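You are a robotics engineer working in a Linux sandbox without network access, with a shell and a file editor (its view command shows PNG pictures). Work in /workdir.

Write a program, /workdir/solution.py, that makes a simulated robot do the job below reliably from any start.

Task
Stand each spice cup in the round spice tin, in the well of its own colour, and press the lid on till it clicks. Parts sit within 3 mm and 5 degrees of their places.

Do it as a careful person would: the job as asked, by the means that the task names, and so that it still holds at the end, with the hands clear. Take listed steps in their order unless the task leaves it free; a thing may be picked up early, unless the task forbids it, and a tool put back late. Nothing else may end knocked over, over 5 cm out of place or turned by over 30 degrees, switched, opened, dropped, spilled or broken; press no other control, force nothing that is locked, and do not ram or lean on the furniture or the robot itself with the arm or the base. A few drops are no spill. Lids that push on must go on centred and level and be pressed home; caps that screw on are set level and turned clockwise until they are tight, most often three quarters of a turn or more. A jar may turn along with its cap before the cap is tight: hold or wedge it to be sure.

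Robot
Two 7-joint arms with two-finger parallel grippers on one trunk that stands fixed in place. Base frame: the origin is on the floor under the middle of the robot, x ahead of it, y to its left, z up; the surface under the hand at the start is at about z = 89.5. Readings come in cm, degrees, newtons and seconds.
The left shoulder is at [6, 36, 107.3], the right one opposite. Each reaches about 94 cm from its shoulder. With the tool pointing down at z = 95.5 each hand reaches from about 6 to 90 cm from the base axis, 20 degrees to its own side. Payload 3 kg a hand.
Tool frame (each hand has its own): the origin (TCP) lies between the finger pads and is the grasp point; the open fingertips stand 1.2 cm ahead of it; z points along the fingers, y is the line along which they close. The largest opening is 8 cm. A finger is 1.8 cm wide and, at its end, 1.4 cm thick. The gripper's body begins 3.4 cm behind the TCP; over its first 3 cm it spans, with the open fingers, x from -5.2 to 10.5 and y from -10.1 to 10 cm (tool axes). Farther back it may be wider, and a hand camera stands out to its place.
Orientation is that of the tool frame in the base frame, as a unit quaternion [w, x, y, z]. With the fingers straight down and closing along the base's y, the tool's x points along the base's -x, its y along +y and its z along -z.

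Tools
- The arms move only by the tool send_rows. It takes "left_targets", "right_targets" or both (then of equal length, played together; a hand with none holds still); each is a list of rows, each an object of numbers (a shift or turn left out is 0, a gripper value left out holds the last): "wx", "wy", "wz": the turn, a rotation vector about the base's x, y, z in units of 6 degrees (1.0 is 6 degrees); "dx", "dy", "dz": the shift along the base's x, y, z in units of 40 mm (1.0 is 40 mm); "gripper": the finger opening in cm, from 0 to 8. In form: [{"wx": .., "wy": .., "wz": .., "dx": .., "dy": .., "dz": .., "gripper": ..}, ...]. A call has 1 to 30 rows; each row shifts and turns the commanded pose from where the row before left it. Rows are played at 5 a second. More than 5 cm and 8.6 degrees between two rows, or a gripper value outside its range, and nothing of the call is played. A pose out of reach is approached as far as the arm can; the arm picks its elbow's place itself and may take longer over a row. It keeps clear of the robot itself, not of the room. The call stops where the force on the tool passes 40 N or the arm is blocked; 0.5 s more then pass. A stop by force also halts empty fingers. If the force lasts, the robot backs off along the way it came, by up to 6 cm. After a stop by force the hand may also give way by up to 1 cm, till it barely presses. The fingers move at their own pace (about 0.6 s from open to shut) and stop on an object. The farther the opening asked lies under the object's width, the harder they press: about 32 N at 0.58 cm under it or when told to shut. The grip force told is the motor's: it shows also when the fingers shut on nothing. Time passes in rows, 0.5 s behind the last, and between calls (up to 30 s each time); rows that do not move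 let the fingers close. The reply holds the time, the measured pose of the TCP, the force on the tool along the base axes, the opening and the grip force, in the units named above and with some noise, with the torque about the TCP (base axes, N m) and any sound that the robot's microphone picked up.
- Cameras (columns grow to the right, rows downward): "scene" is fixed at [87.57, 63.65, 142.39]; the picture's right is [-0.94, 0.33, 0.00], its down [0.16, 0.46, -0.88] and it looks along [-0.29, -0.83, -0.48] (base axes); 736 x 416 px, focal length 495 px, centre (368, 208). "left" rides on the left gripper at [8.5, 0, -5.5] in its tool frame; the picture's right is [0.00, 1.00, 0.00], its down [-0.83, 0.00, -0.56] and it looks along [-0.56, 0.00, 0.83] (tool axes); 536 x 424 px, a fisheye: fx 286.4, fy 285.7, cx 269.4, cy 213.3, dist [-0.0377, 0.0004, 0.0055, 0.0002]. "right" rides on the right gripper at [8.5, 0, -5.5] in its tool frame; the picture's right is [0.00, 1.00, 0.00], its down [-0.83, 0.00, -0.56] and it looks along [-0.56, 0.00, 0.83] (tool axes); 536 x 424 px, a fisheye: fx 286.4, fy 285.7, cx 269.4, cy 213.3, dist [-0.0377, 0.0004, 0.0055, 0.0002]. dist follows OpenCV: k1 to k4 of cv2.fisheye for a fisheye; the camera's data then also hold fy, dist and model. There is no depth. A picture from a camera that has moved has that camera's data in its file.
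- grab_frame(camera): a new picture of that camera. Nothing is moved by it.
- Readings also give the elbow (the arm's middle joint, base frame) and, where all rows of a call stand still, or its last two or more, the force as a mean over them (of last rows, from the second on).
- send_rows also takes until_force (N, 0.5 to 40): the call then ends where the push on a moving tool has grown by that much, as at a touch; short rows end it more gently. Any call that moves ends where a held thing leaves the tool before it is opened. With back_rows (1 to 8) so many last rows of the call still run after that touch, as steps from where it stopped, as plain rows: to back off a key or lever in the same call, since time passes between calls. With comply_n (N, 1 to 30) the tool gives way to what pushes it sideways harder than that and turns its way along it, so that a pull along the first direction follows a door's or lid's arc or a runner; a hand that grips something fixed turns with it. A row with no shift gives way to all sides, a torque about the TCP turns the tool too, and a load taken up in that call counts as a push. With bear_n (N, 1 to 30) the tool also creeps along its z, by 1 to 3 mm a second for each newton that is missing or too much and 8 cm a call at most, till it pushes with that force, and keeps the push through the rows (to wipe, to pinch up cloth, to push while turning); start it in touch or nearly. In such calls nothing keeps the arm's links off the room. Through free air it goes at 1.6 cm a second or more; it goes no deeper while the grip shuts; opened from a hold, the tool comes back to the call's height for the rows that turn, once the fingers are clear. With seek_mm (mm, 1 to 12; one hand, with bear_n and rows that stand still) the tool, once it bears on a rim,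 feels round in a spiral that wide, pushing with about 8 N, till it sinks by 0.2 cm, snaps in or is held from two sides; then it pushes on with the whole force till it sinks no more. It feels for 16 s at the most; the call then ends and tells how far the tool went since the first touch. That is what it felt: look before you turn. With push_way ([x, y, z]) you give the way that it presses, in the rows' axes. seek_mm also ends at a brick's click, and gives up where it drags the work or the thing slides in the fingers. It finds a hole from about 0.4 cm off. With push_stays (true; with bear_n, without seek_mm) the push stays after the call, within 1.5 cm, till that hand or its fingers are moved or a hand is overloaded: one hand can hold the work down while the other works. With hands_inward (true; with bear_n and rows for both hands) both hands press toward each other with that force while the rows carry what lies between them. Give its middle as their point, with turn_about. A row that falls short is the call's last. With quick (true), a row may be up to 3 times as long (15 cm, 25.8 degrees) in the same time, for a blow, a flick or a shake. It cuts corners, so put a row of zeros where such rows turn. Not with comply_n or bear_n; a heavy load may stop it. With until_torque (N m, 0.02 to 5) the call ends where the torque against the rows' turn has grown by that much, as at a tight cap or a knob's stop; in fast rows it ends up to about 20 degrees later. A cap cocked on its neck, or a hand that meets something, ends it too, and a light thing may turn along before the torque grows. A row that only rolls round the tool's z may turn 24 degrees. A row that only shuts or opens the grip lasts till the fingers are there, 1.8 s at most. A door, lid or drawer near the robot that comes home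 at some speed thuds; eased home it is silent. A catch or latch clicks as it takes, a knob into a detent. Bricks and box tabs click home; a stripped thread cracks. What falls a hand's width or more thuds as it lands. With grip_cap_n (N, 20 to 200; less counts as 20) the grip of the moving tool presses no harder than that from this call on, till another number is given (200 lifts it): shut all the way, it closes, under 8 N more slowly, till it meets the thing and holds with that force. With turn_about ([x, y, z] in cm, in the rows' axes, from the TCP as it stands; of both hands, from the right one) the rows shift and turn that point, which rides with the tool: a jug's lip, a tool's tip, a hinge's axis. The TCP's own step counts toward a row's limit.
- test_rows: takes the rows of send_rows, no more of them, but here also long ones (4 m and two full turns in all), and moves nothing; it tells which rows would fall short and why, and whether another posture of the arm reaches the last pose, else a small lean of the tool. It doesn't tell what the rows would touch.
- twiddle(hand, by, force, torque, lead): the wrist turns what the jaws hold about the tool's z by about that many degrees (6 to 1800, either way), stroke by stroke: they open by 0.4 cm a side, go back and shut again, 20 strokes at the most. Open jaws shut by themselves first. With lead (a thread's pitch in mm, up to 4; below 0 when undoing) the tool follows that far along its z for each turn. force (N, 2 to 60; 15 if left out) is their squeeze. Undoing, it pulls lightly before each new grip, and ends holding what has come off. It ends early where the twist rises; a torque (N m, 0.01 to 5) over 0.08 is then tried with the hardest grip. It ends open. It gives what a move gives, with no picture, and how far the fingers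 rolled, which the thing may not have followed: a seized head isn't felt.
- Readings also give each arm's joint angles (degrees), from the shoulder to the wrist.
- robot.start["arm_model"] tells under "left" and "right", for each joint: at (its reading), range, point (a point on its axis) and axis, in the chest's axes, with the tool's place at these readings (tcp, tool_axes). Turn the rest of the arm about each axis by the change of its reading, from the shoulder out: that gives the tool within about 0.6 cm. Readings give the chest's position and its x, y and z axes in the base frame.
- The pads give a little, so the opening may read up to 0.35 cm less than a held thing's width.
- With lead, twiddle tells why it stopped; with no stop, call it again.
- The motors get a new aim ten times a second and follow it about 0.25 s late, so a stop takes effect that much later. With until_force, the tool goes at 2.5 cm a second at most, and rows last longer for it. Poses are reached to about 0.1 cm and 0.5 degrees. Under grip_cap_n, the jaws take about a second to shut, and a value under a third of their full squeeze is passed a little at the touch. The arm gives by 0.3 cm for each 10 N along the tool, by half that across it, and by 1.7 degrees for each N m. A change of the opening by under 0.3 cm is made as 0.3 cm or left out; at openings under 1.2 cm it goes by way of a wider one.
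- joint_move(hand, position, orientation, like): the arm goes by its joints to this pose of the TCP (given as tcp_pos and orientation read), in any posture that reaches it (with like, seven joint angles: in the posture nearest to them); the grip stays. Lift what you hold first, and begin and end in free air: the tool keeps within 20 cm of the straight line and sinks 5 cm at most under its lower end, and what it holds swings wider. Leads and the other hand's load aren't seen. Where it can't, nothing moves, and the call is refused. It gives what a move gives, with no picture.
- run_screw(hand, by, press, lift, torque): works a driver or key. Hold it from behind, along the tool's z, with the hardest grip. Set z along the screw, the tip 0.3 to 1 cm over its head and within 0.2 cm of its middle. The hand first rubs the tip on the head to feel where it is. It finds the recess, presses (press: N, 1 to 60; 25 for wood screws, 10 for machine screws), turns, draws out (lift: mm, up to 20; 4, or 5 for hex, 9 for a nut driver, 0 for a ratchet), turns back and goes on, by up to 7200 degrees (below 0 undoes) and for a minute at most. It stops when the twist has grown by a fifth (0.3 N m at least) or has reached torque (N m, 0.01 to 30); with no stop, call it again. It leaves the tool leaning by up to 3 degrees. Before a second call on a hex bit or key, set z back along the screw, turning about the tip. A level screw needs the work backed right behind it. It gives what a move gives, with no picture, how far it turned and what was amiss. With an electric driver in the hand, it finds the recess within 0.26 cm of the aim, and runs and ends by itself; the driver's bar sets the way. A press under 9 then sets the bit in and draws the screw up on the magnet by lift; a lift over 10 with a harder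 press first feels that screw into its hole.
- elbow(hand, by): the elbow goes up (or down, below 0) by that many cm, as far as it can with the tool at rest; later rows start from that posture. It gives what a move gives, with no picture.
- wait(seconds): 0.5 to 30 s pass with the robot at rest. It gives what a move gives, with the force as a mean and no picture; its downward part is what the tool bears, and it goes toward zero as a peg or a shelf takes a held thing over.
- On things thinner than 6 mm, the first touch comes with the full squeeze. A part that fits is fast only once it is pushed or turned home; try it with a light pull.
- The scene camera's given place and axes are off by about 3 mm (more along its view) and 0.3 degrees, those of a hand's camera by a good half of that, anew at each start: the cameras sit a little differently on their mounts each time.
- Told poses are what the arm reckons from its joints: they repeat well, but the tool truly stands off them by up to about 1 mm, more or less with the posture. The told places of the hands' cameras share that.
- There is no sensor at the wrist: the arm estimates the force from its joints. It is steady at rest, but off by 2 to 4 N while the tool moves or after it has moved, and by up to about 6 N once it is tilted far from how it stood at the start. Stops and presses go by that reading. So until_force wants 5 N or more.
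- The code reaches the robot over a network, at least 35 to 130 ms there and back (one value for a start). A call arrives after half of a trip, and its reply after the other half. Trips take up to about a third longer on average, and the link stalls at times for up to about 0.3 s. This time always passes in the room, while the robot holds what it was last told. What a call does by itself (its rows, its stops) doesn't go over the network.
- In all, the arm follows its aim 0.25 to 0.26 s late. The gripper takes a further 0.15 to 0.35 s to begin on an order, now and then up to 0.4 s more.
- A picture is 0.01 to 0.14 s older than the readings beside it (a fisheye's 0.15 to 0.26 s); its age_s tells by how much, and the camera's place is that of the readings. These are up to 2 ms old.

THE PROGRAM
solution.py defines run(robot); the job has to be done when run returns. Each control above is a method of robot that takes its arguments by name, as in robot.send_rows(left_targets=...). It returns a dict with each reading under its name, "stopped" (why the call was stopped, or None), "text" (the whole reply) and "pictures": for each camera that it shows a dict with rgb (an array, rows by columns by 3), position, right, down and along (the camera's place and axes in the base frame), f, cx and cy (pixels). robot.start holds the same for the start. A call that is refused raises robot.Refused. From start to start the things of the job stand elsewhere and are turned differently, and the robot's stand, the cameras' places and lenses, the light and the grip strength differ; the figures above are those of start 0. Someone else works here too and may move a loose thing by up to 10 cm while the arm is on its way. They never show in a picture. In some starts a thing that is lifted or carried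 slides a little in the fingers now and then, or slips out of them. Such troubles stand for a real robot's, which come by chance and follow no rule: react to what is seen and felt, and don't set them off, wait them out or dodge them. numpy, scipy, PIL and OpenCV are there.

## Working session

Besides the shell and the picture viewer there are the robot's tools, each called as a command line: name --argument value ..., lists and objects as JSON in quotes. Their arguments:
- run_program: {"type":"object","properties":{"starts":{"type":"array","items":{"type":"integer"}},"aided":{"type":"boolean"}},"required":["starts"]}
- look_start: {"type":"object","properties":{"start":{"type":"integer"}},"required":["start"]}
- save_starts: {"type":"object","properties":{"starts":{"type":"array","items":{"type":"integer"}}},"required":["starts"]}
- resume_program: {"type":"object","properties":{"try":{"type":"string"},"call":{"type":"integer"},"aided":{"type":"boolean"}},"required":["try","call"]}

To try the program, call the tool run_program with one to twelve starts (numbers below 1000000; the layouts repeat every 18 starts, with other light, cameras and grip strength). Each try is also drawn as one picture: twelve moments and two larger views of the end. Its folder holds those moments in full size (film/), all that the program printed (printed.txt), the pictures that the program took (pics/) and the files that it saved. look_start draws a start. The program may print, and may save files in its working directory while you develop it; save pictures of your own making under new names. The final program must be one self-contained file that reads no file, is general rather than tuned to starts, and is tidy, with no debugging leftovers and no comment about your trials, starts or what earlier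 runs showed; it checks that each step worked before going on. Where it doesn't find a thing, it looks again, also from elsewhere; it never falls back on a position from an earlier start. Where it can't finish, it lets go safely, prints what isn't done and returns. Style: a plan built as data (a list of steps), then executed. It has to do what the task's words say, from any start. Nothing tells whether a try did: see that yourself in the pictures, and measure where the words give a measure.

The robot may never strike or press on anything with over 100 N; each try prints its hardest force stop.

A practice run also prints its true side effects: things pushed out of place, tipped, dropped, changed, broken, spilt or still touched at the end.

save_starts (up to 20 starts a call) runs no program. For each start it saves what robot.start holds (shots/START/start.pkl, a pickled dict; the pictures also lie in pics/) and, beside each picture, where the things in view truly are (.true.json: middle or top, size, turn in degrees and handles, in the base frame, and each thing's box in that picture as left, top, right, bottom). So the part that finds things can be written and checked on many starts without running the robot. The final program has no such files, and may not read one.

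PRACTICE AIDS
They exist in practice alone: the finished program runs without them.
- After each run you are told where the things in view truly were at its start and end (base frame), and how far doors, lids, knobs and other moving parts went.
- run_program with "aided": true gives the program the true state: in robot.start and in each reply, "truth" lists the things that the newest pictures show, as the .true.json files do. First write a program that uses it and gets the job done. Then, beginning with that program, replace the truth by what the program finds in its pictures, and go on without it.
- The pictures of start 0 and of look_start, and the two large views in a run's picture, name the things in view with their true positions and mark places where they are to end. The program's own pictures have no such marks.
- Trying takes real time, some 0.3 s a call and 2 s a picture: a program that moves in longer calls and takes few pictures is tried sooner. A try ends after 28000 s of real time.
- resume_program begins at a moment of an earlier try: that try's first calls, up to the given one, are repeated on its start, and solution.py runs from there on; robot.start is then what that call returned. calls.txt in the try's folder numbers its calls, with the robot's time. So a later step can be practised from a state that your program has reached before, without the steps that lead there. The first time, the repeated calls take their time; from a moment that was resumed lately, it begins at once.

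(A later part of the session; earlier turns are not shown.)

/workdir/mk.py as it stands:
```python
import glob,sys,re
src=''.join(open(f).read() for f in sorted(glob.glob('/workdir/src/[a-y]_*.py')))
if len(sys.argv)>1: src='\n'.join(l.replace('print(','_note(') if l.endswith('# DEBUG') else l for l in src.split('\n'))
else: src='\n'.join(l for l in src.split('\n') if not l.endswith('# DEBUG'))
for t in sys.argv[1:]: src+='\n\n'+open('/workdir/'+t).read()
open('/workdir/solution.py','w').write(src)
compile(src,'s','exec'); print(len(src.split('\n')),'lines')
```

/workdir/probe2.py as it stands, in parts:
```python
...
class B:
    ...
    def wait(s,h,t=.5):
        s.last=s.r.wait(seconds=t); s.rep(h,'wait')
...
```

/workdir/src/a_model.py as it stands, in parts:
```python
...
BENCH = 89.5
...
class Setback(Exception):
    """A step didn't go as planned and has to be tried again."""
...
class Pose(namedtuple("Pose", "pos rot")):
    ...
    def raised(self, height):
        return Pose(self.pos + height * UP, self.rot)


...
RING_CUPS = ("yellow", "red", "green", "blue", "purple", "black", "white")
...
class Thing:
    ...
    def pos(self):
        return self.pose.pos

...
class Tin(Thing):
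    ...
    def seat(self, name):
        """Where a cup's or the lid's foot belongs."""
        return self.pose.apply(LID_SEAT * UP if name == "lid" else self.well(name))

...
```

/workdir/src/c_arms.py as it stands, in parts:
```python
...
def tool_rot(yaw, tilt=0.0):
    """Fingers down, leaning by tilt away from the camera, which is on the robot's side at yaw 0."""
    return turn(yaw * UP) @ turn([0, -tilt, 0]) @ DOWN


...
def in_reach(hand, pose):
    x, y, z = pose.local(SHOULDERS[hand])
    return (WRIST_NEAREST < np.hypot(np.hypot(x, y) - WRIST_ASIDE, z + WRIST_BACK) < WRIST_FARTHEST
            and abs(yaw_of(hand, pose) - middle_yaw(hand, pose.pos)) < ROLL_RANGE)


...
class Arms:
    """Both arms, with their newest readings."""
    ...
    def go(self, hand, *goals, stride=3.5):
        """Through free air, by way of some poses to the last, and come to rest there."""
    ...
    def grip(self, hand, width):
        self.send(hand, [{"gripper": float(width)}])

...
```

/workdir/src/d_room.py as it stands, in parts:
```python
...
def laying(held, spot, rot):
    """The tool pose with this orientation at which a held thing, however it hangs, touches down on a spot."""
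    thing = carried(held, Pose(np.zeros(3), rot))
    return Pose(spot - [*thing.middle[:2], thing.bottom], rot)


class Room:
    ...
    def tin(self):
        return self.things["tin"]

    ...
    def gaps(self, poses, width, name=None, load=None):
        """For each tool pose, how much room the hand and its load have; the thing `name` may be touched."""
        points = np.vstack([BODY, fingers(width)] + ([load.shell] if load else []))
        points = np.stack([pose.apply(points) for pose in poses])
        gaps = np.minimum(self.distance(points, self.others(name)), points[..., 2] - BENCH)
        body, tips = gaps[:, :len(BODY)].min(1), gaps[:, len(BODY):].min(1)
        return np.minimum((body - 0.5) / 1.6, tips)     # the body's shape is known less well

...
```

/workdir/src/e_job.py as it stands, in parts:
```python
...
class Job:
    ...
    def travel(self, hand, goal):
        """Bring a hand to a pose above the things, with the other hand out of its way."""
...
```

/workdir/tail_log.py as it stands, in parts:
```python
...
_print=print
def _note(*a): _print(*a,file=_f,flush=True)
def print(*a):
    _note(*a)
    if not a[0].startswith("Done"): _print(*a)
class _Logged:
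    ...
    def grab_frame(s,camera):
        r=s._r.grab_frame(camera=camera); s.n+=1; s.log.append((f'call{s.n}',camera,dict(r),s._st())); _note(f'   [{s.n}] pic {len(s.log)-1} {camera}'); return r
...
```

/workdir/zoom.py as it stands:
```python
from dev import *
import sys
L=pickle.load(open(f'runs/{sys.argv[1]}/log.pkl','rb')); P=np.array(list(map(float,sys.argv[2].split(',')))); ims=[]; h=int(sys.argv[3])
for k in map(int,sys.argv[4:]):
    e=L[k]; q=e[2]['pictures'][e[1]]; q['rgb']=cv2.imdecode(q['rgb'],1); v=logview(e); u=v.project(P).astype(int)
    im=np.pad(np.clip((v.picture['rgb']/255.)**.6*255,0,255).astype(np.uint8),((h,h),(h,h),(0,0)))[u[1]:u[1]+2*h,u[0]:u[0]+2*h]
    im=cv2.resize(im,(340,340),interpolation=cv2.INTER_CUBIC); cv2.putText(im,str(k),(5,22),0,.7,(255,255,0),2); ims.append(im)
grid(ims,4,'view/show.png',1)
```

```bash
cd /workdir && cat >> tail_resume.py <<'E'
_run2=run
def run(robot):
    st=dict(robot.wait(seconds=0.5)); st['pictures']={c:robot.grab_frame(camera=c)['pictures'][c] for c in ('left','right','scene')}
    class R:
        start=st; Refused=robot.Refused
        def __getattr__(s,k): return getattr(robot,k)
    _run2(R())
Arms.untwist=lambda self,hand: None
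E
python mk.py tail_log.py tail_resume.py
```

```text
1783 lines
```

resume_program --try "010_start5" --call 226 --aided true

```text
start 5: the program crashed; ended at 1073 s after 143 calls; force stops 1, the hardest at 40 N; side effects: none; picture: runs/013_start5/film.png
truly, at the start (base frame, cm): spice tin middle [67.6, -10.0, 92.3], turned -93.0 degrees; turmeric cup middle [63.5, 19.1, 91.9], turned -90.0 degrees; chilli cup middle [59.5, 10.4, 91.9], turned 42.0 degrees; elachi cup middle [73.5, 16.9, 91.9], turned -7.0 degrees; salt cup middle [78.9, 29.8, 91.9], turned 86.0 degrees; jeera cup middle [61.5, 3.3, 91.9], turned -91.0 degrees; pepper cup middle [69.3, 30.4, 91.9], turned 117.0 degrees; cloves cup middle [82.5, -1.6, 91.9], turned 70.0 degrees; masala cup middle [80.5, 8.8, 91.9], turned 159.0 degrees; spice tin lid middle [69.0, -32.7, 91.5], turned -174.0 degrees
truly, at the end (base frame, cm): spice tin middle [67.3, -9.8, 92.3], turned -95.0 degrees; turmeric cup middle [73.1, -10.3, 92.3], turned -122.0 degrees; chilli cup middle [71.3, -5.6, 92.3], turned 64.0 degrees; elachi cup middle [66.4, -4.0, 92.3], turned -30.0 degrees; salt cup middle [78.9, 29.8, 91.9], turned 86.0 degrees; jeera cup middle [64.8, 6.2, 91.9], turned -126.0 degrees; pepper cup middle [64.8, -15.0, 92.2], turned -115.0 degrees; cloves cup middle [70.5, -14.6, 92.3], turned 0.0 degrees; masala cup middle [67.3, -9.7, 92.3], turned 146.0 degrees; spice tin lid middle [69.0, -32.7, 91.5], turned -174.0 degrees; fourth bench drawer middle [77.9, -21.3, 76.2], slid to 0.0 (shut 0.0, open 39.0); water jug middle [95.0, -4.3, 97.0], turned 90.0 degrees; dial middle [90.0, -39.0, 94.3], turned to 0.0 degrees (shut 0.0, open 355.0); kitchen timer middle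 [90.0, -39.0, 91.2], turned -90.0 degrees; cup of amasi starter middle [90.0, 13.0, 92.8], turned -90.0 degrees
truly, parts that move: dial turns from 0 (shut) to 355 (open) degrees: 0 at the start, 0 to 0 on the way, 0 at the end; fourth bench drawer slides from 0 (shut) to 390 (open) mm: 0 at the start, 0 to 0 on the way, 0 at the end; third bench drawer slides from 0 (shut) to 390 (open) mm: 0 at the start, 0 to 0 on the way, 0 at the end; roti press lid turns from 0 (shut) to 100 (open) degrees: 100 at the start, 100 to 100 on the way, 100 at the end; filter tap turns from 0 (shut) to 50 (open) degrees: -0 at the start, -0 to -0 on the way, -0 at the end
Trying to stand the black cup in its well: no grasp has room enough.
Trying to stand the black cup in its well: the fingers don't hold the black cup.
Trying to stand the black cup in its well: no grasp has room enough.
Trying to stand the black cup in its well: no grasp has room enough.
Trying to stand the black cup in its well: the fingers don't hold the black cup.
Traceback (most recent call last):
  File "solution.py", line 1781, in run
    _run2(R())
    ~~~~~^^^^^
  File "solution.py", line 1737, in run
    try: _run(r)
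         ~~~~^^^
  File "solution.py", line 1705, in run
    undone += plan if undone else execute(job, plan)
                                  ~~~~~~~^^^^^^^^^^^
  File "solution.py", line 1693, in execute
    take_turn(job, step)
    ~~~~~~~~~^^^^^^^^^^^
  File "solution.py", line 1680, in take_turn
    setback = attempt(step.goal, step.action)
  File "solution.py", line 1668, in attempt
    action()
    ~~~~~~^^
  File "solution.py", line 1608, in seat_cup
    transfer = self.pick(name)
  File "solution.py", line 1398, in pick
    transfer = self.approach(name)
  File "solution.py", line 1389, in approach
    if self.locate(name, self.look(hand)) < 1.0:
       ~~~~~~~~~~~^^^^^^^^^^^^^^^^^^^^^^^
  File "solution.py", line 1370, in locate
    self.search(name)
    ~~~~~~~~~~~^^^^^^
  File "solution.py", line 1772, in _s
    if self.arms.readings['clock']>self.t0+450: raise SystemError('test time is up')
                                                ^^^^^^^^^^^^^^^^^^^^^^^^^^^^^^^^^^^^
SystemError: test time is up
```

```bash
cd /workdir && grep -n -E "INJECT|  find|Trying|Done|transfer|CRASH|  lay|probe|make room|stopped|seated" runs/013_start5/trace.txt | grep -v "find tin" | sed 's/array//g' | cut -c1-170 | head -60; python - <<'E'
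import pickle
L=pickle.load(open('/workdir/runs/013_start5/log.pkl','rb')); last=None
for i,e in enumerate(L):
    for t in e[2].get('truth') or []:
        if t['name']=='pepper cup':
            s={k:v for k,v in t.items() if k not in('box','name','size')}
            if s!=last: print(i,s); last=s
E
```

```text
19:  seated frozenset({'orange', 'red', 'yellow', 'purple', 'green'})
21:  find lid 0.86 (([ 69.04, -33.03,  89.49]), 0)
22:  find blue 0.72 (([64.91,  6.11, 89.45]), 0)
23:  find black 0.17 (([112.28,   3.66,  89.5 ]), 0)
24:  find white 0.79 (([78.76, 30.05, 89.47]), 0)
25:Done: find the tin, its lid and the cups.
34:  find black 0.44 (([ 66.82, -13.97,  93.25]), 123)
43:  find black 0.48 (([ 66.92, -14.75,  95.55]), 133)
44:  make room -2.5 purple inf right [-2.51  0.67  0.  ]
45:  transfer black right ClaspedCup 6.51 [ 61.2  -18.19  93.89] 68 lean 26 rel 108 gap [0.49] 6.1
49:  find black 0.0 None
58:  find black 0.47 (([ 67.15, -14.09,  92.53]), 115)
59:Trying to stand the black cup in its well: no grasp has room enough.
68:  find black 0.45 (([ 66.84, -14.44,  93.32]), 112)
77:  find black 0.47 (([ 64.75, -16.5 ,  92.97]), 48)
78:  make room -8.8 orange -0.5075948472728645 right [-1.83  1.85 -0.  ]
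79:  transfer black right Thing 0.23 [ 60.81 -17.03  94.62] 45 lean 24 rel 24 gap [1.01] 2.8
83:  find black 0.48 (([ 65.1 , -16.5 ,  92.64]), 44)
86:Trying to stand the black cup in its well: the fingers don't hold the black cup.
97:  find black 0.44 (([ 65.53, -16.36,  91.37]), 85)
106:  find black 0.47 (([ 67.21, -14.82,  95.57]), 132)
107:  make room -1.7 purple inf right [-2.55  0.5   0.  ]
108:  transfer black right ClaspedCup 7.27 [ 61.27 -18.4   93.94] 72 lean 25 rel 108 gap [0.36] 6.1
112:  find black 0.0 None
121:  find black 0.48 (([ 65.51, -16.47,  91.5 ]), 85)
122:Trying to stand the black cup in its well: no grasp has room enough.
131:  find black 0.44 (([ 65.55, -16.39,  91.39]), 83)
140:  find black 0.49 (([ 64.49, -16.44,  93.13]), 48)
141:  make room -8.6 orange -0.38977948033367643 right [-1.79  1.89 -0.  ]
142:  transfer black left Thing 0.41 [50.06 -1.71 94.76] -143 lean 7 rel 48 gap [1.02] 2.8
147:  find black 0.29 (([53.3 , -5.93, 89.49]), 0)
157:  find black 0.48 (([ 65.29, -14.27,  93.12]), 108)
158:Trying to stand the black cup in its well: no grasp has room enough.
167:  find black 0.46 (([ 65.31, -17.29,  92.97]), 64)
168:  make room -8.6 purple -0.1911542817208911 left [ 2.53 -0.58  0.  ]
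169:  transfer black left Thing 0.44 [50.08 -1.69 94.03] -103 lean 4 rel 60 gap [0.76] 2.8
173:  find black 0.37 (([53.72, -2.76, 89.5 ]), 0)
183:  find black 0.49 (([ 65.81, -14.38,  95.26]), 127)
184:  transfer black right ClaspedCup 5.49 [ 60.95 -17.44  93.78] 62 lean 7 rel 120 gap [0.75] 6.1
187:  find black 0.54 (([ 65.76, -14.22,  95.38]), 129)
189:   [122] t=1020.0 r n=1 [65.43, -14.88, 95.82] w 0.0 F [-1.4, -1.3, 1.9]  ['stopped in row 1 (right hand): the force on the tool passed its limit at 40 N (the reading
190:Trying to stand the black cup in its well: the fingers don't hold the black cup.
201:  find black 0.44 (([ 63.49, -15.19,  93.53]), 106)
210:  find black 0.52 (([ 64.45, -16.17,  92.48]), 50)
211:  make room -7.2 orange -0.02284686580586104 right [-1.52  2.11 -0.  ]
212:  transfer black left Thing 1.79 [50.16 -1.61 94.06] -151 lean 8 rel 48 gap [0.49] 2.8
216:  find black 0.45 (([59.  , -4.53, 89.5 ]), 0)
0 {'centre': [65.4, -15.6, 92.2], 'yaw': -98.0, 'tilt': 90, 'foot_top_z': [88.9, 95.5]}
55 {'centre': [64.8, -15.0, 92.2], 'yaw': -115.0, 'tilt': 90, 'foot_top_z': [88.9, 95.5]}
```

```bash
cd /workdir && grep -E "pic|find black" runs/013_start5/trace.txt | head -24 | cut -c1-60 | tr '\n' ';' | sed 's/  */ /g'; OMP_NUM_THREADS=1 python zoom.py 013_start5 65.4,-15.6,92.2 55 10 11 12 13 14 15 16 17 18 19 20 21
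```

```text
 [3] pic 3 left; [5] pic 4 left; [8] pic 5 right; [10] pic 6 right; [12] pic 7 right; [15] pic 8 left; [18] pic 9 right; find black 0.17 (array([112.28, 3.66, 89.5 ]), 0); [20] pic 10 right; [22] pic 11 right; [24] pic 12 right; find black 0.44 (array([ 66.82, -13.97, 93.25]), 123); [26] pic 13 right; [28] pic 14 right; [30] pic 15 right; find black 0.48 (array([ 66.92, -14.75, 95.55]), 133); [33] pic 16 right; find black 0.0 None; [35] pic 17 right; [37] pic 18 right; [39] pic 19 right; find black 0.47 (array([ 67.15, -14.09, 92.53]), 115); [41] pic 20 right; [43] pic 21 right;
```

View /workdir/view/show.png

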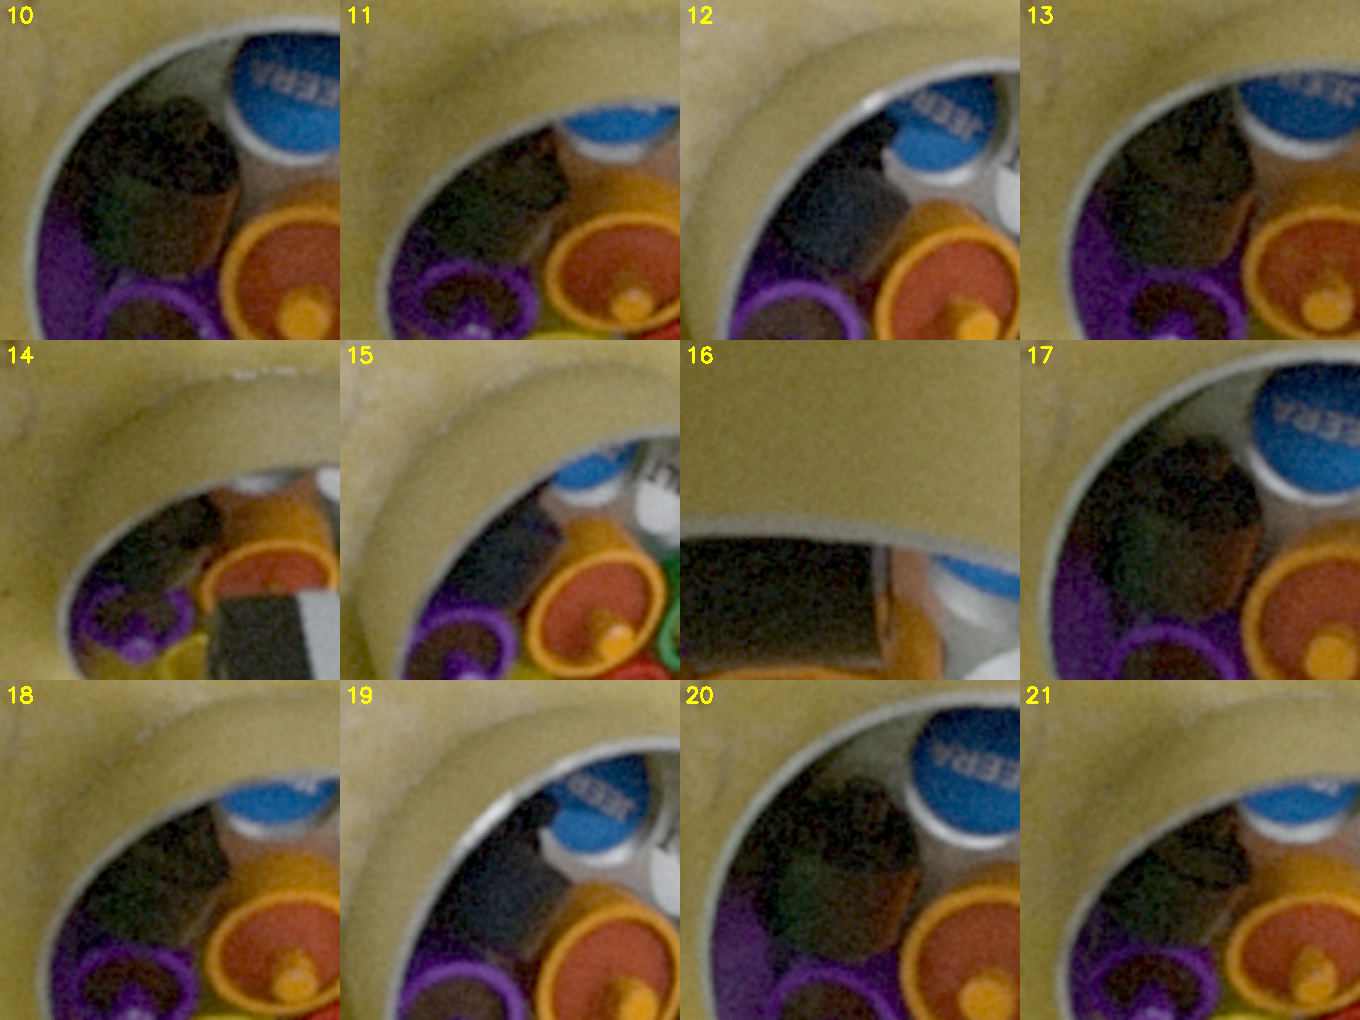

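resume_program --try "008_start1" --call 112 --aided true

```text
start 1: the program ran to its end; ended at 293 s after 23 calls; force stops 0; side effects: none; picture: runs/014_start1/film.png
truly, at the start (base frame, cm): spice tin middle [62.0, -22.2, 92.3], turned 0.0 degrees; turmeric cup middle [54.4, -2.9, 91.9], turned -141.0 degrees; chilli cup middle [78.8, -7.1, 91.9], turned -65.0 degrees; elachi cup middle [57.9, 18.8, 91.9], turned -121.0 degrees; salt cup middle [61.2, 8.8, 91.9], turned -102.0 degrees; jeera cup middle [62.4, -6.4, 91.9], turned -107.0 degrees; pepper cup middle [70.8, 0.9, 91.9], turned 68.0 degrees; cloves cup middle [70.3, -8.3, 91.9], turned 39.0 degrees; masala cup middle [73.6, 19.9, 91.9], turned -91.0 degrees; spice tin lid middle [66.3, -45.1, 91.5], turned 102.0 degrees; water jug middle [90.0, -14.3, 97.0], turned 90.0 degrees; dial middle [85.0, -49.0, 94.3], turned to 0.0 degrees (shut 0.0, open 355.0); fourth bench drawer middle [72.9, -31.3, 76.2], slid to 0.0 (shut 0.0, open 39.0); enamel mug middle [85.0, 50.9, 93.8], turned 90.0 degrees; filter tap middle [101.1, -35.0, 108.7], turned to -0.0 degrees (shut 0.0, open 50.0); cup of amasi starter middle [85.0, 3.0, 92.8], turned -90.0 degrees
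truly, at the end (base frame, cm): spice tin middle [61.9, -22.3, 92.3], turned 0.0 degrees; turmeric cup middle [61.9, -16.4, 92.3], turned -121.0 degrees; chilli cup middle [66.3, -11.8, 91.9], turned -21.0 degrees; elachi cup middle [57.9, 18.8, 91.9], turned -121.0 degrees; salt cup middle [61.2, 8.8, 91.9], turned -102.0 degrees; jeera cup middle [64.4, -27.6, 92.3], turned -47.0 degrees; pepper cup middle [70.8, 0.9, 91.9], turned 68.0 degrees; cloves cup middle [66.4, -18.6, 92.3], turned 40.0 degrees; masala cup middle [73.6, 19.9, 91.9], turned -91.0 degrees; spice tin lid middle [66.3, -45.1, 91.5], turned 102.0 degrees; dial middle [85.0, -49.0, 94.3], turned to 0.0 degrees (shut 0.0, open 355.0)
truly, parts that move: dial turns from 0 (shut) to 355 (open) degrees: 0 at the start, 0 to 0 on the way, 0 at the end; fourth bench drawer slides from 0 (shut) to 390 (open) mm: 0 at the start, 0 to 0 on the way, 0 at the end; filter tap turns from 0 (shut) to 50 (open) degrees: -0 at the start, -0 to -0 on the way, -0 at the end; roti press lid turns from 0 (shut) to 100 (open) degrees: 100 at the start, 100 to 100 on the way, 100 at the end; third bench drawer slides from 0 (shut) to 390 (open) mm: 0 at the start, 0 to 0 on the way, 0 at the end; kitchen scale tare button slides from 0 (shut) to 2 (open) mm: -0 at the start, -0 to -0 on the way, -0 at the end
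```

```bash
cd /workdir && cat > tail_tip.py <<'E'
# test only: tip cups into the tin on purpose, to exercise the rescue
import random as _random
_random.seed()
_lower=Job.lower_into_well
_hit=Counter(); _t=[np.inf]
def _inj(self):
    name=self.held.name; tin=self.room.tin; free=[c for c in RING_CUPS if c not in tin.seated]
    if name not in('black','orange') and not _hit[name] and len(free)>1:
        _hit[name]=1
        for _ in range(50):
            p=tin.seat(_random.choice(free)); rot=tool_rot(_random.uniform(-120,120),_random.uniform(55,64))
            pose=laying(self.held,np.r_[p[:2]*.85+tin.pos[:2]*.15,BENCH+5.9],rot)
            if in_reach(self.hand,pose) and in_reach(self.hand,pose.raised(4)) and self.room.gaps([pose,pose.raised(4)],3.4).min()>.6:
                _note('  INJECT',name,self.arms.readings['clock']); _t[0]=self.arms.readings['clock']
                self.travel(self.hand,pose.raised(4)); self.arms.go(self.hand,pose); self.arms.grip(self.hand,3.4); self.arms.go(self.hand,pose.raised(5)); self.arms.grip(self.hand,0)
                raise Setback('test drop')
    _lower(self)
Job.lower_into_well=_inj
_search=Job.search
def _s(self,name):
    c=self.arms.readings['clock']
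    if c>_t[0]+520 or c>1500: raise SystemExit
    _search(self,name)
Job.search=_s
_run2=run
def run(robot):
    try: _run2(robot)
    except SystemExit: _print('test time is up')
E
python mk.py tail_log.py tail_tip.py
```

```text
1772 lines
```

run_program --starts '[2,4,6,10]' --aided true

```text
start 2: the program ran to its end; ended at 1766 s after 643 calls; force stops 0; side effects: none; picture: runs/015_start2/film.png
truly, at the start (base frame, cm): spice tin middle [64.4, -26.1, 92.3], turned -88.0 degrees; turmeric cup middle [55.7, 5.7, 91.9], turned -91.0 degrees; chilli cup middle [78.2, -24.0, 91.9], turned -156.0 degrees; elachi cup middle [67.5, -7.2, 91.9], turned -72.0 degrees; salt cup middle [54.9, 16.1, 91.9], turned 147.0 degrees; jeera cup middle [75.9, -12.2, 91.9], turned -113.0 degrees; pepper cup middle [74.3, 13.3, 91.9], turned -125.0 degrees; cloves cup middle [56.8, -9.8, 91.9], turned 162.0 degrees; masala cup middle [66.3, 2.4, 91.9], turned -21.0 degrees; spice tin lid middle [65.8, -49.8, 91.5], turned 42.0 degrees
truly, at the end (base frame, cm): spice tin middle [56.6, -31.5, 92.3], turned -86.0 degrees; turmeric cup middle [50.9, -29.4, 92.1], turned -175.0 degrees; chilli cup middle [67.9, -19.1, 91.9], turned 142.0 degrees; elachi cup middle [62.7, -31.7, 92.2], turned 26.0 degrees; salt cup middle [57.5, -32.1, 92.3], turned -173.0 degrees; jeera cup middle [51.8, -35.0, 92.3], turned 22.0 degrees; pepper cup middle [71.1, -35.2, 91.9], turned -114.0 degrees; cloves cup middle [60.1, -36.3, 92.3], turned 139.0 degrees; masala cup middle [76.0, -28.1, 91.9], turned -42.0 degrees; spice tin lid middle [66.1, -50.5, 91.5], turned 42.0 degrees; fourth bench drawer middle [72.9, -36.3, 76.2], slid to 0.0 (shut 0.0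, open 39.0); dial middle [85.0, -54.0, 94.3], turned to 0.0 degrees (shut 0.0, open 355.0); kitchen timer middle [85.0, -54.0, 91.2], turned -90.0 degrees; water jug middle [90.0, -19.3, 97.0], turned 90.0 degrees
truly, parts that move: roti press lid turns from 0 (shut) to 100 (open) degrees: 100 at the start, 100 to 100 on the way, 100 at the end; third bench drawer slides from 0 (shut) to 390 (open) mm: 0 at the start, 0 to 0 on the way, 0 at the end; dial turns from 0 (shut) to 355 (open) degrees: 0 at the start, 0 to 0 on the way, 0 at the end; fourth bench drawer slides from 0 (shut) to 390 (open) mm: 0 at the start, 0 to 0 on the way, 0 at the end; filter tap turns from 0 (shut) to 50 (open) degrees: -0 at the start, -0 to -0 on the way, -0 at the end; kitchen scale tare button slides from 0 (shut) to 2 (open) mm: -0 at the start, -0 to -0 on the way, -0 at the end
Trying to stand the red cup in its well: test drop.
Trying to stand the purple cup in its well: test drop.
Trying to stand the purple cup in its well: no grasp has room enough.
Trying to stand the purple cup in its well: no grasp has room enough.
Trying to stand the purple cup in its well: no grasp has room enough.
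Trying to stand the purple cup in its well: no grasp has room enough.
Trying to stand the purple cup in its well: no grasp has room enough.
Trying to stand the purple cup in its well: no grasp has room enough.
Trying to stand the blue cup in its well: test drop.
Trying to stand the blue cup in its well: no grasp has room enough.
Trying to stand the blue cup in its well: no grasp has room enough.
Trying to stand the blue cup in its well: no grasp has room enough.
Trying to stand the blue cup in its well: no grasp has room enough.
Trying to stand the blue cup in its well: no grasp has room enough.
Trying to stand the blue cup in its well: no grasp has room enough.
Trying to stand the blue cup in its well: no grasp has room enough.
Trying to stand the green cup in its well: test drop.
Trying to stand the yellow cup in its well: test drop.
Trying to stand the yellow cup in its well: the fingers don't hold the yellow cup.
Trying to stand the yellow cup in its well: the fingers don't hold the yellow cup.
Trying to stand the yellow cup in its well: the fingers don't hold the yellow cup.
Trying to stand the yellow cup in its well: no grasp has room enough.
Trying to stand the yellow cup in its well: no grasp has room enough.
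Trying to stand the yellow cup in its well: no grasp has room enough.
Trying to stand the black cup in its well: the cup keeps meeting something above its well.
Trying to stand the black cup in its well: the cup keeps meeting something above its well.
Trying to stand the black cup in its well: the cup keeps meeting something above its well.
Trying to stand the black cup in its well: the cup keeps meeting something above its well.
Trying to stand the black cup in its well: the cup keeps meeting something above its well.
Trying to stand the black cup in its well: the cup keeps meeting something above its well.
Trying to stand the black cup in its well: the cup keeps meeting something above its well.
Trying to stand the black cup in its well: the cup keeps meeting something above its well.
Trying to stand the white cup in its well: test drop.
test time is up

start 4: the program ran to its end; ended at 1539 s after 468 calls; force stops 0; side effects: none; picture: runs/015_start4/film.png
truly, at the start (base frame, cm): spice tin middle [62.5, -21.0, 92.3], turned -86.0 degrees; turmeric cup middle [54.6, 9.1, 91.9], turned -140.0 degrees; chilli cup middle [79.0, -19.7, 91.9], turned -178.0 degrees; elachi cup middle [66.9, 3.3, 91.9], turned -82.0 degrees; salt cup middle [73.2, -5.5, 91.9], turned 58.0 degrees; jeera cup middle [56.6, -3.3, 91.9], turned -111.0 degrees; pepper cup middle [68.8, 16.1, 91.9], turned -142.0 degrees; cloves cup middle [64.4, -5.6, 91.9], turned -104.0 degrees; masala cup middle [60.1, 17.8, 91.9], turned 66.0 degrees; spice tin lid middle [66.7, -45.3, 91.5], turned -32.0 degrees
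truly, at the end (base frame, cm): spice tin middle [63.7, -16.3, 92.3], turned -58.0 degrees; turmeric cup middle [65.0, -22.4, 92.3], turned 145.0 degrees; chilli cup middle [64.3, -10.5, 92.3], turned -162.0 degrees; elachi cup middle [57.6, -16.3, 92.2], turned 24.0 degrees; salt cup middle [69.3, -18.8, 92.2], turned -169.0 degrees; jeera cup middle [61.2, -21.6, 92.2], turned 56.0 degrees; pepper cup middle [68.8, 16.1, 91.9], turned -142.0 degrees; cloves cup middle [59.0, -12.3, 92.2], turned -72.0 degrees; masala cup middle [60.1, 17.8, 91.9], turned 66.0 degrees; spice tin lid middle [66.7, -45.3, 91.5], turned -32.0 degrees; water jug middle [90.0, -14.3, 97.0], turned 90.0 degrees; fourth bench drawer middle [72.9, -31.3, 76.2], slid to 0.0 (shut 0.0, open 39.0); dial middle [85.0, -49.0, 94.3], turned to 0.0 degrees (shut 0.0, open 355.0); cup of amasi starter middle [85.0, 3.0, 92.8], turned -90.0 degrees; kitchen timer middle [85.0, -49.0, 91.2], turned -90.0 degrees; filter tap middle [101.1, -35.0, 108.7], turned to -0.0 degrees (shut 0.0, open 50.0)
truly, parts that move: dial turns from 0 (shut) to 355 (open) degrees: 0 at the start, 0 to 0 on the way, 0 at the end; roti press lid turns from 0 (shut) to 100 (open) degrees: 100 at the start, 100 to 100 on the way, 100 at the end; third bench drawer slides from 0 (shut) to 390 (open) mm: 0 at the start, 0 to 0 on the way, 0 at the end; fourth bench drawer slides from 0 (shut) to 390 (open) mm: 0 at the start, 0 to 0 on the way, 0 at the end; filter tap turns from 0 (shut) to 50 (open) degrees: -0 at the start, -0 to -0 on the way, -0 at the end
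Trying to stand the purple cup in its well: test drop.
Trying to stand the purple cup in its well: no grasp has room enough.
Trying to stand the purple cup in its well: no grasp has room enough.
Trying to stand the purple cup in its well: no grasp has room enough.
Trying to stand the purple cup in its well: no grasp has room enough.
Trying to stand the purple cup in its well: no grasp has room enough.
Trying to stand the purple cup in its well: no grasp has room enough.
Trying to stand the red cup in its well: test drop.
Trying to stand the blue cup in its well: test drop.
Trying to stand the blue cup in its well: no grasp has room enough.
Trying to stand the blue cup in its well: no grasp has room enough.
Trying to stand the blue cup in its well: no grasp has room enough.
Trying to stand the blue cup in its well: no grasp has room enough.
Trying to stand the blue cup in its well: no grasp has room enough.
Trying to stand the blue cup in its well: no grasp has room enough.
Trying to stand the blue cup in its well: no grasp has room enough.
Trying to stand the white cup in its well: test drop.
Trying to stand the white cup in its well: no grasp has room enough.
Trying to stand the white cup in its well: no grasp has room enough.
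Trying to stand the white cup in its well: no grasp has room enough.
Trying to stand the white cup in its well: no grasp has room enough.
Trying to stand the white cup in its well: no grasp has room enough.
Trying to stand the white cup in its well: the fingers don't hold the white cup.
Trying to stand the white cup in its well: no grasp has room enough.
Trying to stand the green cup in its well: test drop.
Trying to stand the green cup in its well: the fingers don't hold the green cup.
Trying to stand the green cup in its well: the fingers don't hold the green cup.
Trying to stand the green cup in its well: the fingers don't hold the green cup.
Trying to stand the green cup in its well: the fingers don't hold the green cup.
Trying to stand the green cup in its well: the fingers don't hold the green cup.
Trying to stand the green cup in its well: the fingers don't hold the green cup.
Trying to stand the yellow cup in its well: test drop.
test time is up

start 6: the program ran to its end; ended at 619 s after 240 calls; force stops 0; side effects: egg timer/top was changed; picture: runs/015_start6/film.png
truly, at the start (base frame, cm): spice tin middle [65.2, -5.7, 92.3], turned -81.0 degrees; turmeric cup middle [67.3, 25.5, 91.9], turned 99.0 degrees; chilli cup middle [76.0, 25.8, 91.9], turned 89.0 degrees; elachi cup middle [57.2, 16.7, 91.9], turned -74.0 degrees; salt cup middle [76.3, 9.1, 91.9], turned 33.0 degrees; jeera cup middle [55.8, 9.9, 91.9], turned -92.0 degrees; pepper cup middle [74.6, 17.4, 91.9], turned -83.0 degrees; cloves cup middle [66.9, 13.4, 91.9], turned -110.0 degrees; masala cup middle [57.7, 25.3, 91.9], turned -5.0 degrees; spice tin lid middle [65.0, -31.3, 91.5], turned -112.0 degrees; cup of amasi starter middle [85.0, 18.0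, 92.8], turned -90.0 degrees; dial middle [85.0, -34.0, 94.3], turned to 0.0 degrees (shut 0.0, open 355.0); filter tap middle [101.1, -20.0, 108.7], turned to -0.0 degrees (shut 0.0, open 50.0); third bench drawer middle [72.9, 31.2, 76.2], slid to 0.0 (shut 0.0, open 39.0); water jug middle [90.0, 0.7, 97.0], turned 90.0 degrees; kitchen timer middle [85.0, -34.0, 91.2], turned -90.0 degrees
truly, at the end (base frame, cm): spice tin middle [64.8, 10.4, 94.8], turned -67.0 degrees; turmeric cup middle [67.3, 25.5, 91.9], turned 99.0 degrees; chilli cup middle [76.0, 25.8, 91.9], turned 89.0 degrees; elachi cup middle [56.4, 17.9, 91.9], turned -76.0 degrees; salt cup middle [76.4, 13.3, 91.9], turned -15.0 degrees; jeera cup middle [69.8, 7.4, 95.0], turned -151.0 degrees; pepper cup middle [75.5, 18.6, 91.9], turned -82.0 degrees; cloves cup middle [72.2, 15.4, 91.9], turned -105.0 degrees; masala cup middle [57.7, 25.3, 91.9], turned -5.0 degrees; spice tin lid middle [65.0, -32.4, 91.5], turned -113.0 degrees; cup of amasi starter middle [85.0, 18.0, 92.8], turned -90.0 degrees; water jug middle [94.6, 1.9, 97.0], turned 105.0 degrees; third bench drawer middle [72.9, 31.2, 76.2], slid to 0.0 (shut 0.0, open 39.0); fourth bench drawer middle [72.9, -16.3, 76.2], slid to 0.0 (shut 0.0, open 39.0); filter tap middle [101.1, -20.0, 108.7], turned to -0.0 degrees (shut 0.0, open 50.0); teaspoon middle [77.5, -62.3, 89.8], turned 90.0 degrees
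truly, parts that move: dial turns from 0 (shut) to 355 (open) degrees: 0 at the start, 0 to 26.4 on the way, 22.6 at the end; filter tap turns from 0 (shut) to 50 (open) degrees: -0 at the start, -0 to -0 on the way, -0 at the end; third bench drawer slides from 0 (shut) to 390 (open) mm: 0 at the start, 0 to 0 on the way, 0 at the end; roti press lid turns from 0 (shut) to 100 (open) degrees: 100 at the start, 100 to 100 on the way, 100 at the end; fourth bench drawer slides from 0 (shut) to 390 (open) mm: 0 at the start, 0 to 0 on the way, 0 at the end; kitchen scale tare button slides from 0 (shut) to 2 (open) mm: -0 at the start, -0 to -0 on the way, -0 at the end; kettle switch turns from 0 (shut) to 14 (open) degrees: 0 at the start, 0 to 0 on the way, 0 at the end
Trying to stand the blue cup in its well: test drop.
Trying to stand the blue cup in its well: there is no room to put it down.
Trying to get the hand clear: there is no room to put it down.
Trying to get the hand clear: there is no room to put it down.
Trying to get the hand clear: there is no room to put it down.
Trying to stand the blue cup in its well: the fingers met something on their way to the blue cup.
Trying to stand the blue cup in its well: the blue cup can't be found.
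test time is up

start 10: the program ran to its end; ended at 928 s after 492 calls; force stops 0; side effects: none; picture: runs/015_start10/film.png
truly, at the start (base frame, cm): spice tin middle [67.2, -24.3, 92.3], turned -90.0 degrees; turmeric cup middle [58.8, 3.3, 91.9], turned -32.0 degrees; chilli cup middle [80.6, -21.8, 91.9], turned -163.0 degrees; elachi cup middle [62.4, -3.8, 91.9], turned -90.0 degrees; salt cup middle [62.2, 12.8, 91.9], turned -124.0 degrees; jeera cup middle [65.0, -10.3, 91.9], turned -89.0 degrees; pepper cup middle [74.0, -11.0, 91.9], turned -75.0 degrees; cloves cup middle [79.5, 12.9, 91.9], turned -27.0 degrees; masala cup middle [73.1, 3.7, 91.9], turned -88.0 degrees; spice tin lid middle [70.3, -49.8, 91.5], turned 55.0 degrees; cup of amasi starter middle [90.0, -2.0, 92.8], turned -90.0 degrees; fourth bench drawer middle [77.9, -36.3, 76.2], slid to 0.0 (shut 0.0, open 39.0)
truly, at the end (base frame, cm): spice tin middle [67.1, -24.4, 92.3], turned -91.0 degrees; turmeric cup middle [58.8, 3.3, 91.9], turned -32.0 degrees; chilli cup middle [61.7, -27.1, 92.6], turned -31.0 degrees; elachi cup middle [62.4, -3.8, 91.9], turned -90.0 degrees; salt cup middle [62.2, 12.8, 91.9], turned -124.0 degrees; jeera cup middle [64.9, -30.2, 92.2], turned -81.0 degrees; pepper cup middle [74.0, -11.0, 91.9], turned -75.0 degrees; cloves cup middle [79.5, 12.9, 91.9], turned -27.0 degrees; masala cup middle [73.1, 3.7, 91.9], turned -88.0 degrees; spice tin lid middle [70.3, -49.8, 91.5], turned 55.0 degrees
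truly, parts that move: fourth bench drawer slides from 0 (shut) to 390 (open) mm: 0 at the start, 0 to 0 on the way, 0 at the end; third bench drawer slides from 0 (shut) to 390 (open) mm: 0 at the start, 0 to 0 on the way, 0 at the end; roti press lid turns from 0 (shut) to 100 (open) degrees: 100 at the start, 100 to 100 on the way, 100 at the end; dial turns from 0 (shut) to 355 (open) degrees: 0 at the start, 0 to 0 on the way, 0 at the end; filter tap turns from 0 (shut) to 50 (open) degrees: -0 at the start, -0 to -0 on the way, -0 at the end
the right arm fell short.
Trying to stand the yellow cup in its well: the right arm fell short.
Trying to stand the yellow cup in its well: the right arm fell short.
Trying to stand the yellow cup in its well: the right arm fell short.
Trying to stand the yellow cup in its well: the right arm fell short.
Trying to stand the yellow cup in its well: the right arm fell short.
Trying to stand the yellow cup in its well: the right arm fell short.
Trying to stand the white cup in its well: the right arm fell short.
Trying to stand the white cup in its well: the right arm fell short.
Trying to stand the white cup in its well: the right arm fell short.
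Trying to stand the white cup in its well: the right arm fell short.
Trying to stand the white cup in its well: the right arm fell short.
Trying to stand the white cup in its well: the right arm fell short.
Trying to stand the white cup in its well: the right arm fell short.
Trying to stand the white cup in its well: the right arm fell short.
Trying to stand the purple cup in its well: the right arm fell short.
Trying to stand the purple cup in its well: the right arm fell short.
Trying to stand the purple cup in its well: the right arm fell short.
Trying to stand the purple cup in its well: the right arm fell short.
Trying to stand the purple cup in its well: the right arm fell short.
Trying to stand the purple cup in its well: the right arm fell short.
Trying to stand the purple cup in its well: the right arm fell short.
Trying to stand the purple cup in its well: the right arm fell short.
Trying to take the hands away: the right arm fell short.
Trying to take the hands away: the right arm fell short.
Trying to take the hands away: the right arm fell short.
Trying to take the hands away: the right arm fell short.
Trying to take the hands away: the right arm fell short.
Trying to take the hands away: the right arm fell short.
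Trying to take the hands away: the right arm fell short.
Trying to take the hands away: the right arm fell short.
Trying to take the hands away: the right arm fell short.
NOT DONE: stand the red cup in its well.
NOT DONE: stand the blue cup in its well.
NOT DONE: stand the black cup in its well.
NOT DONE: stand the green cup in its well.
NOT DONE: stand the orange cup in its well.
NOT DONE: stand the yellow cup in its well.
NOT DONE: stand the white cup in its well.
NOT DONE: stand the purple cup in its well.
NOT DONE: press the lid on till it clicks.
NOT DONE: make sure that the lid is home.
```

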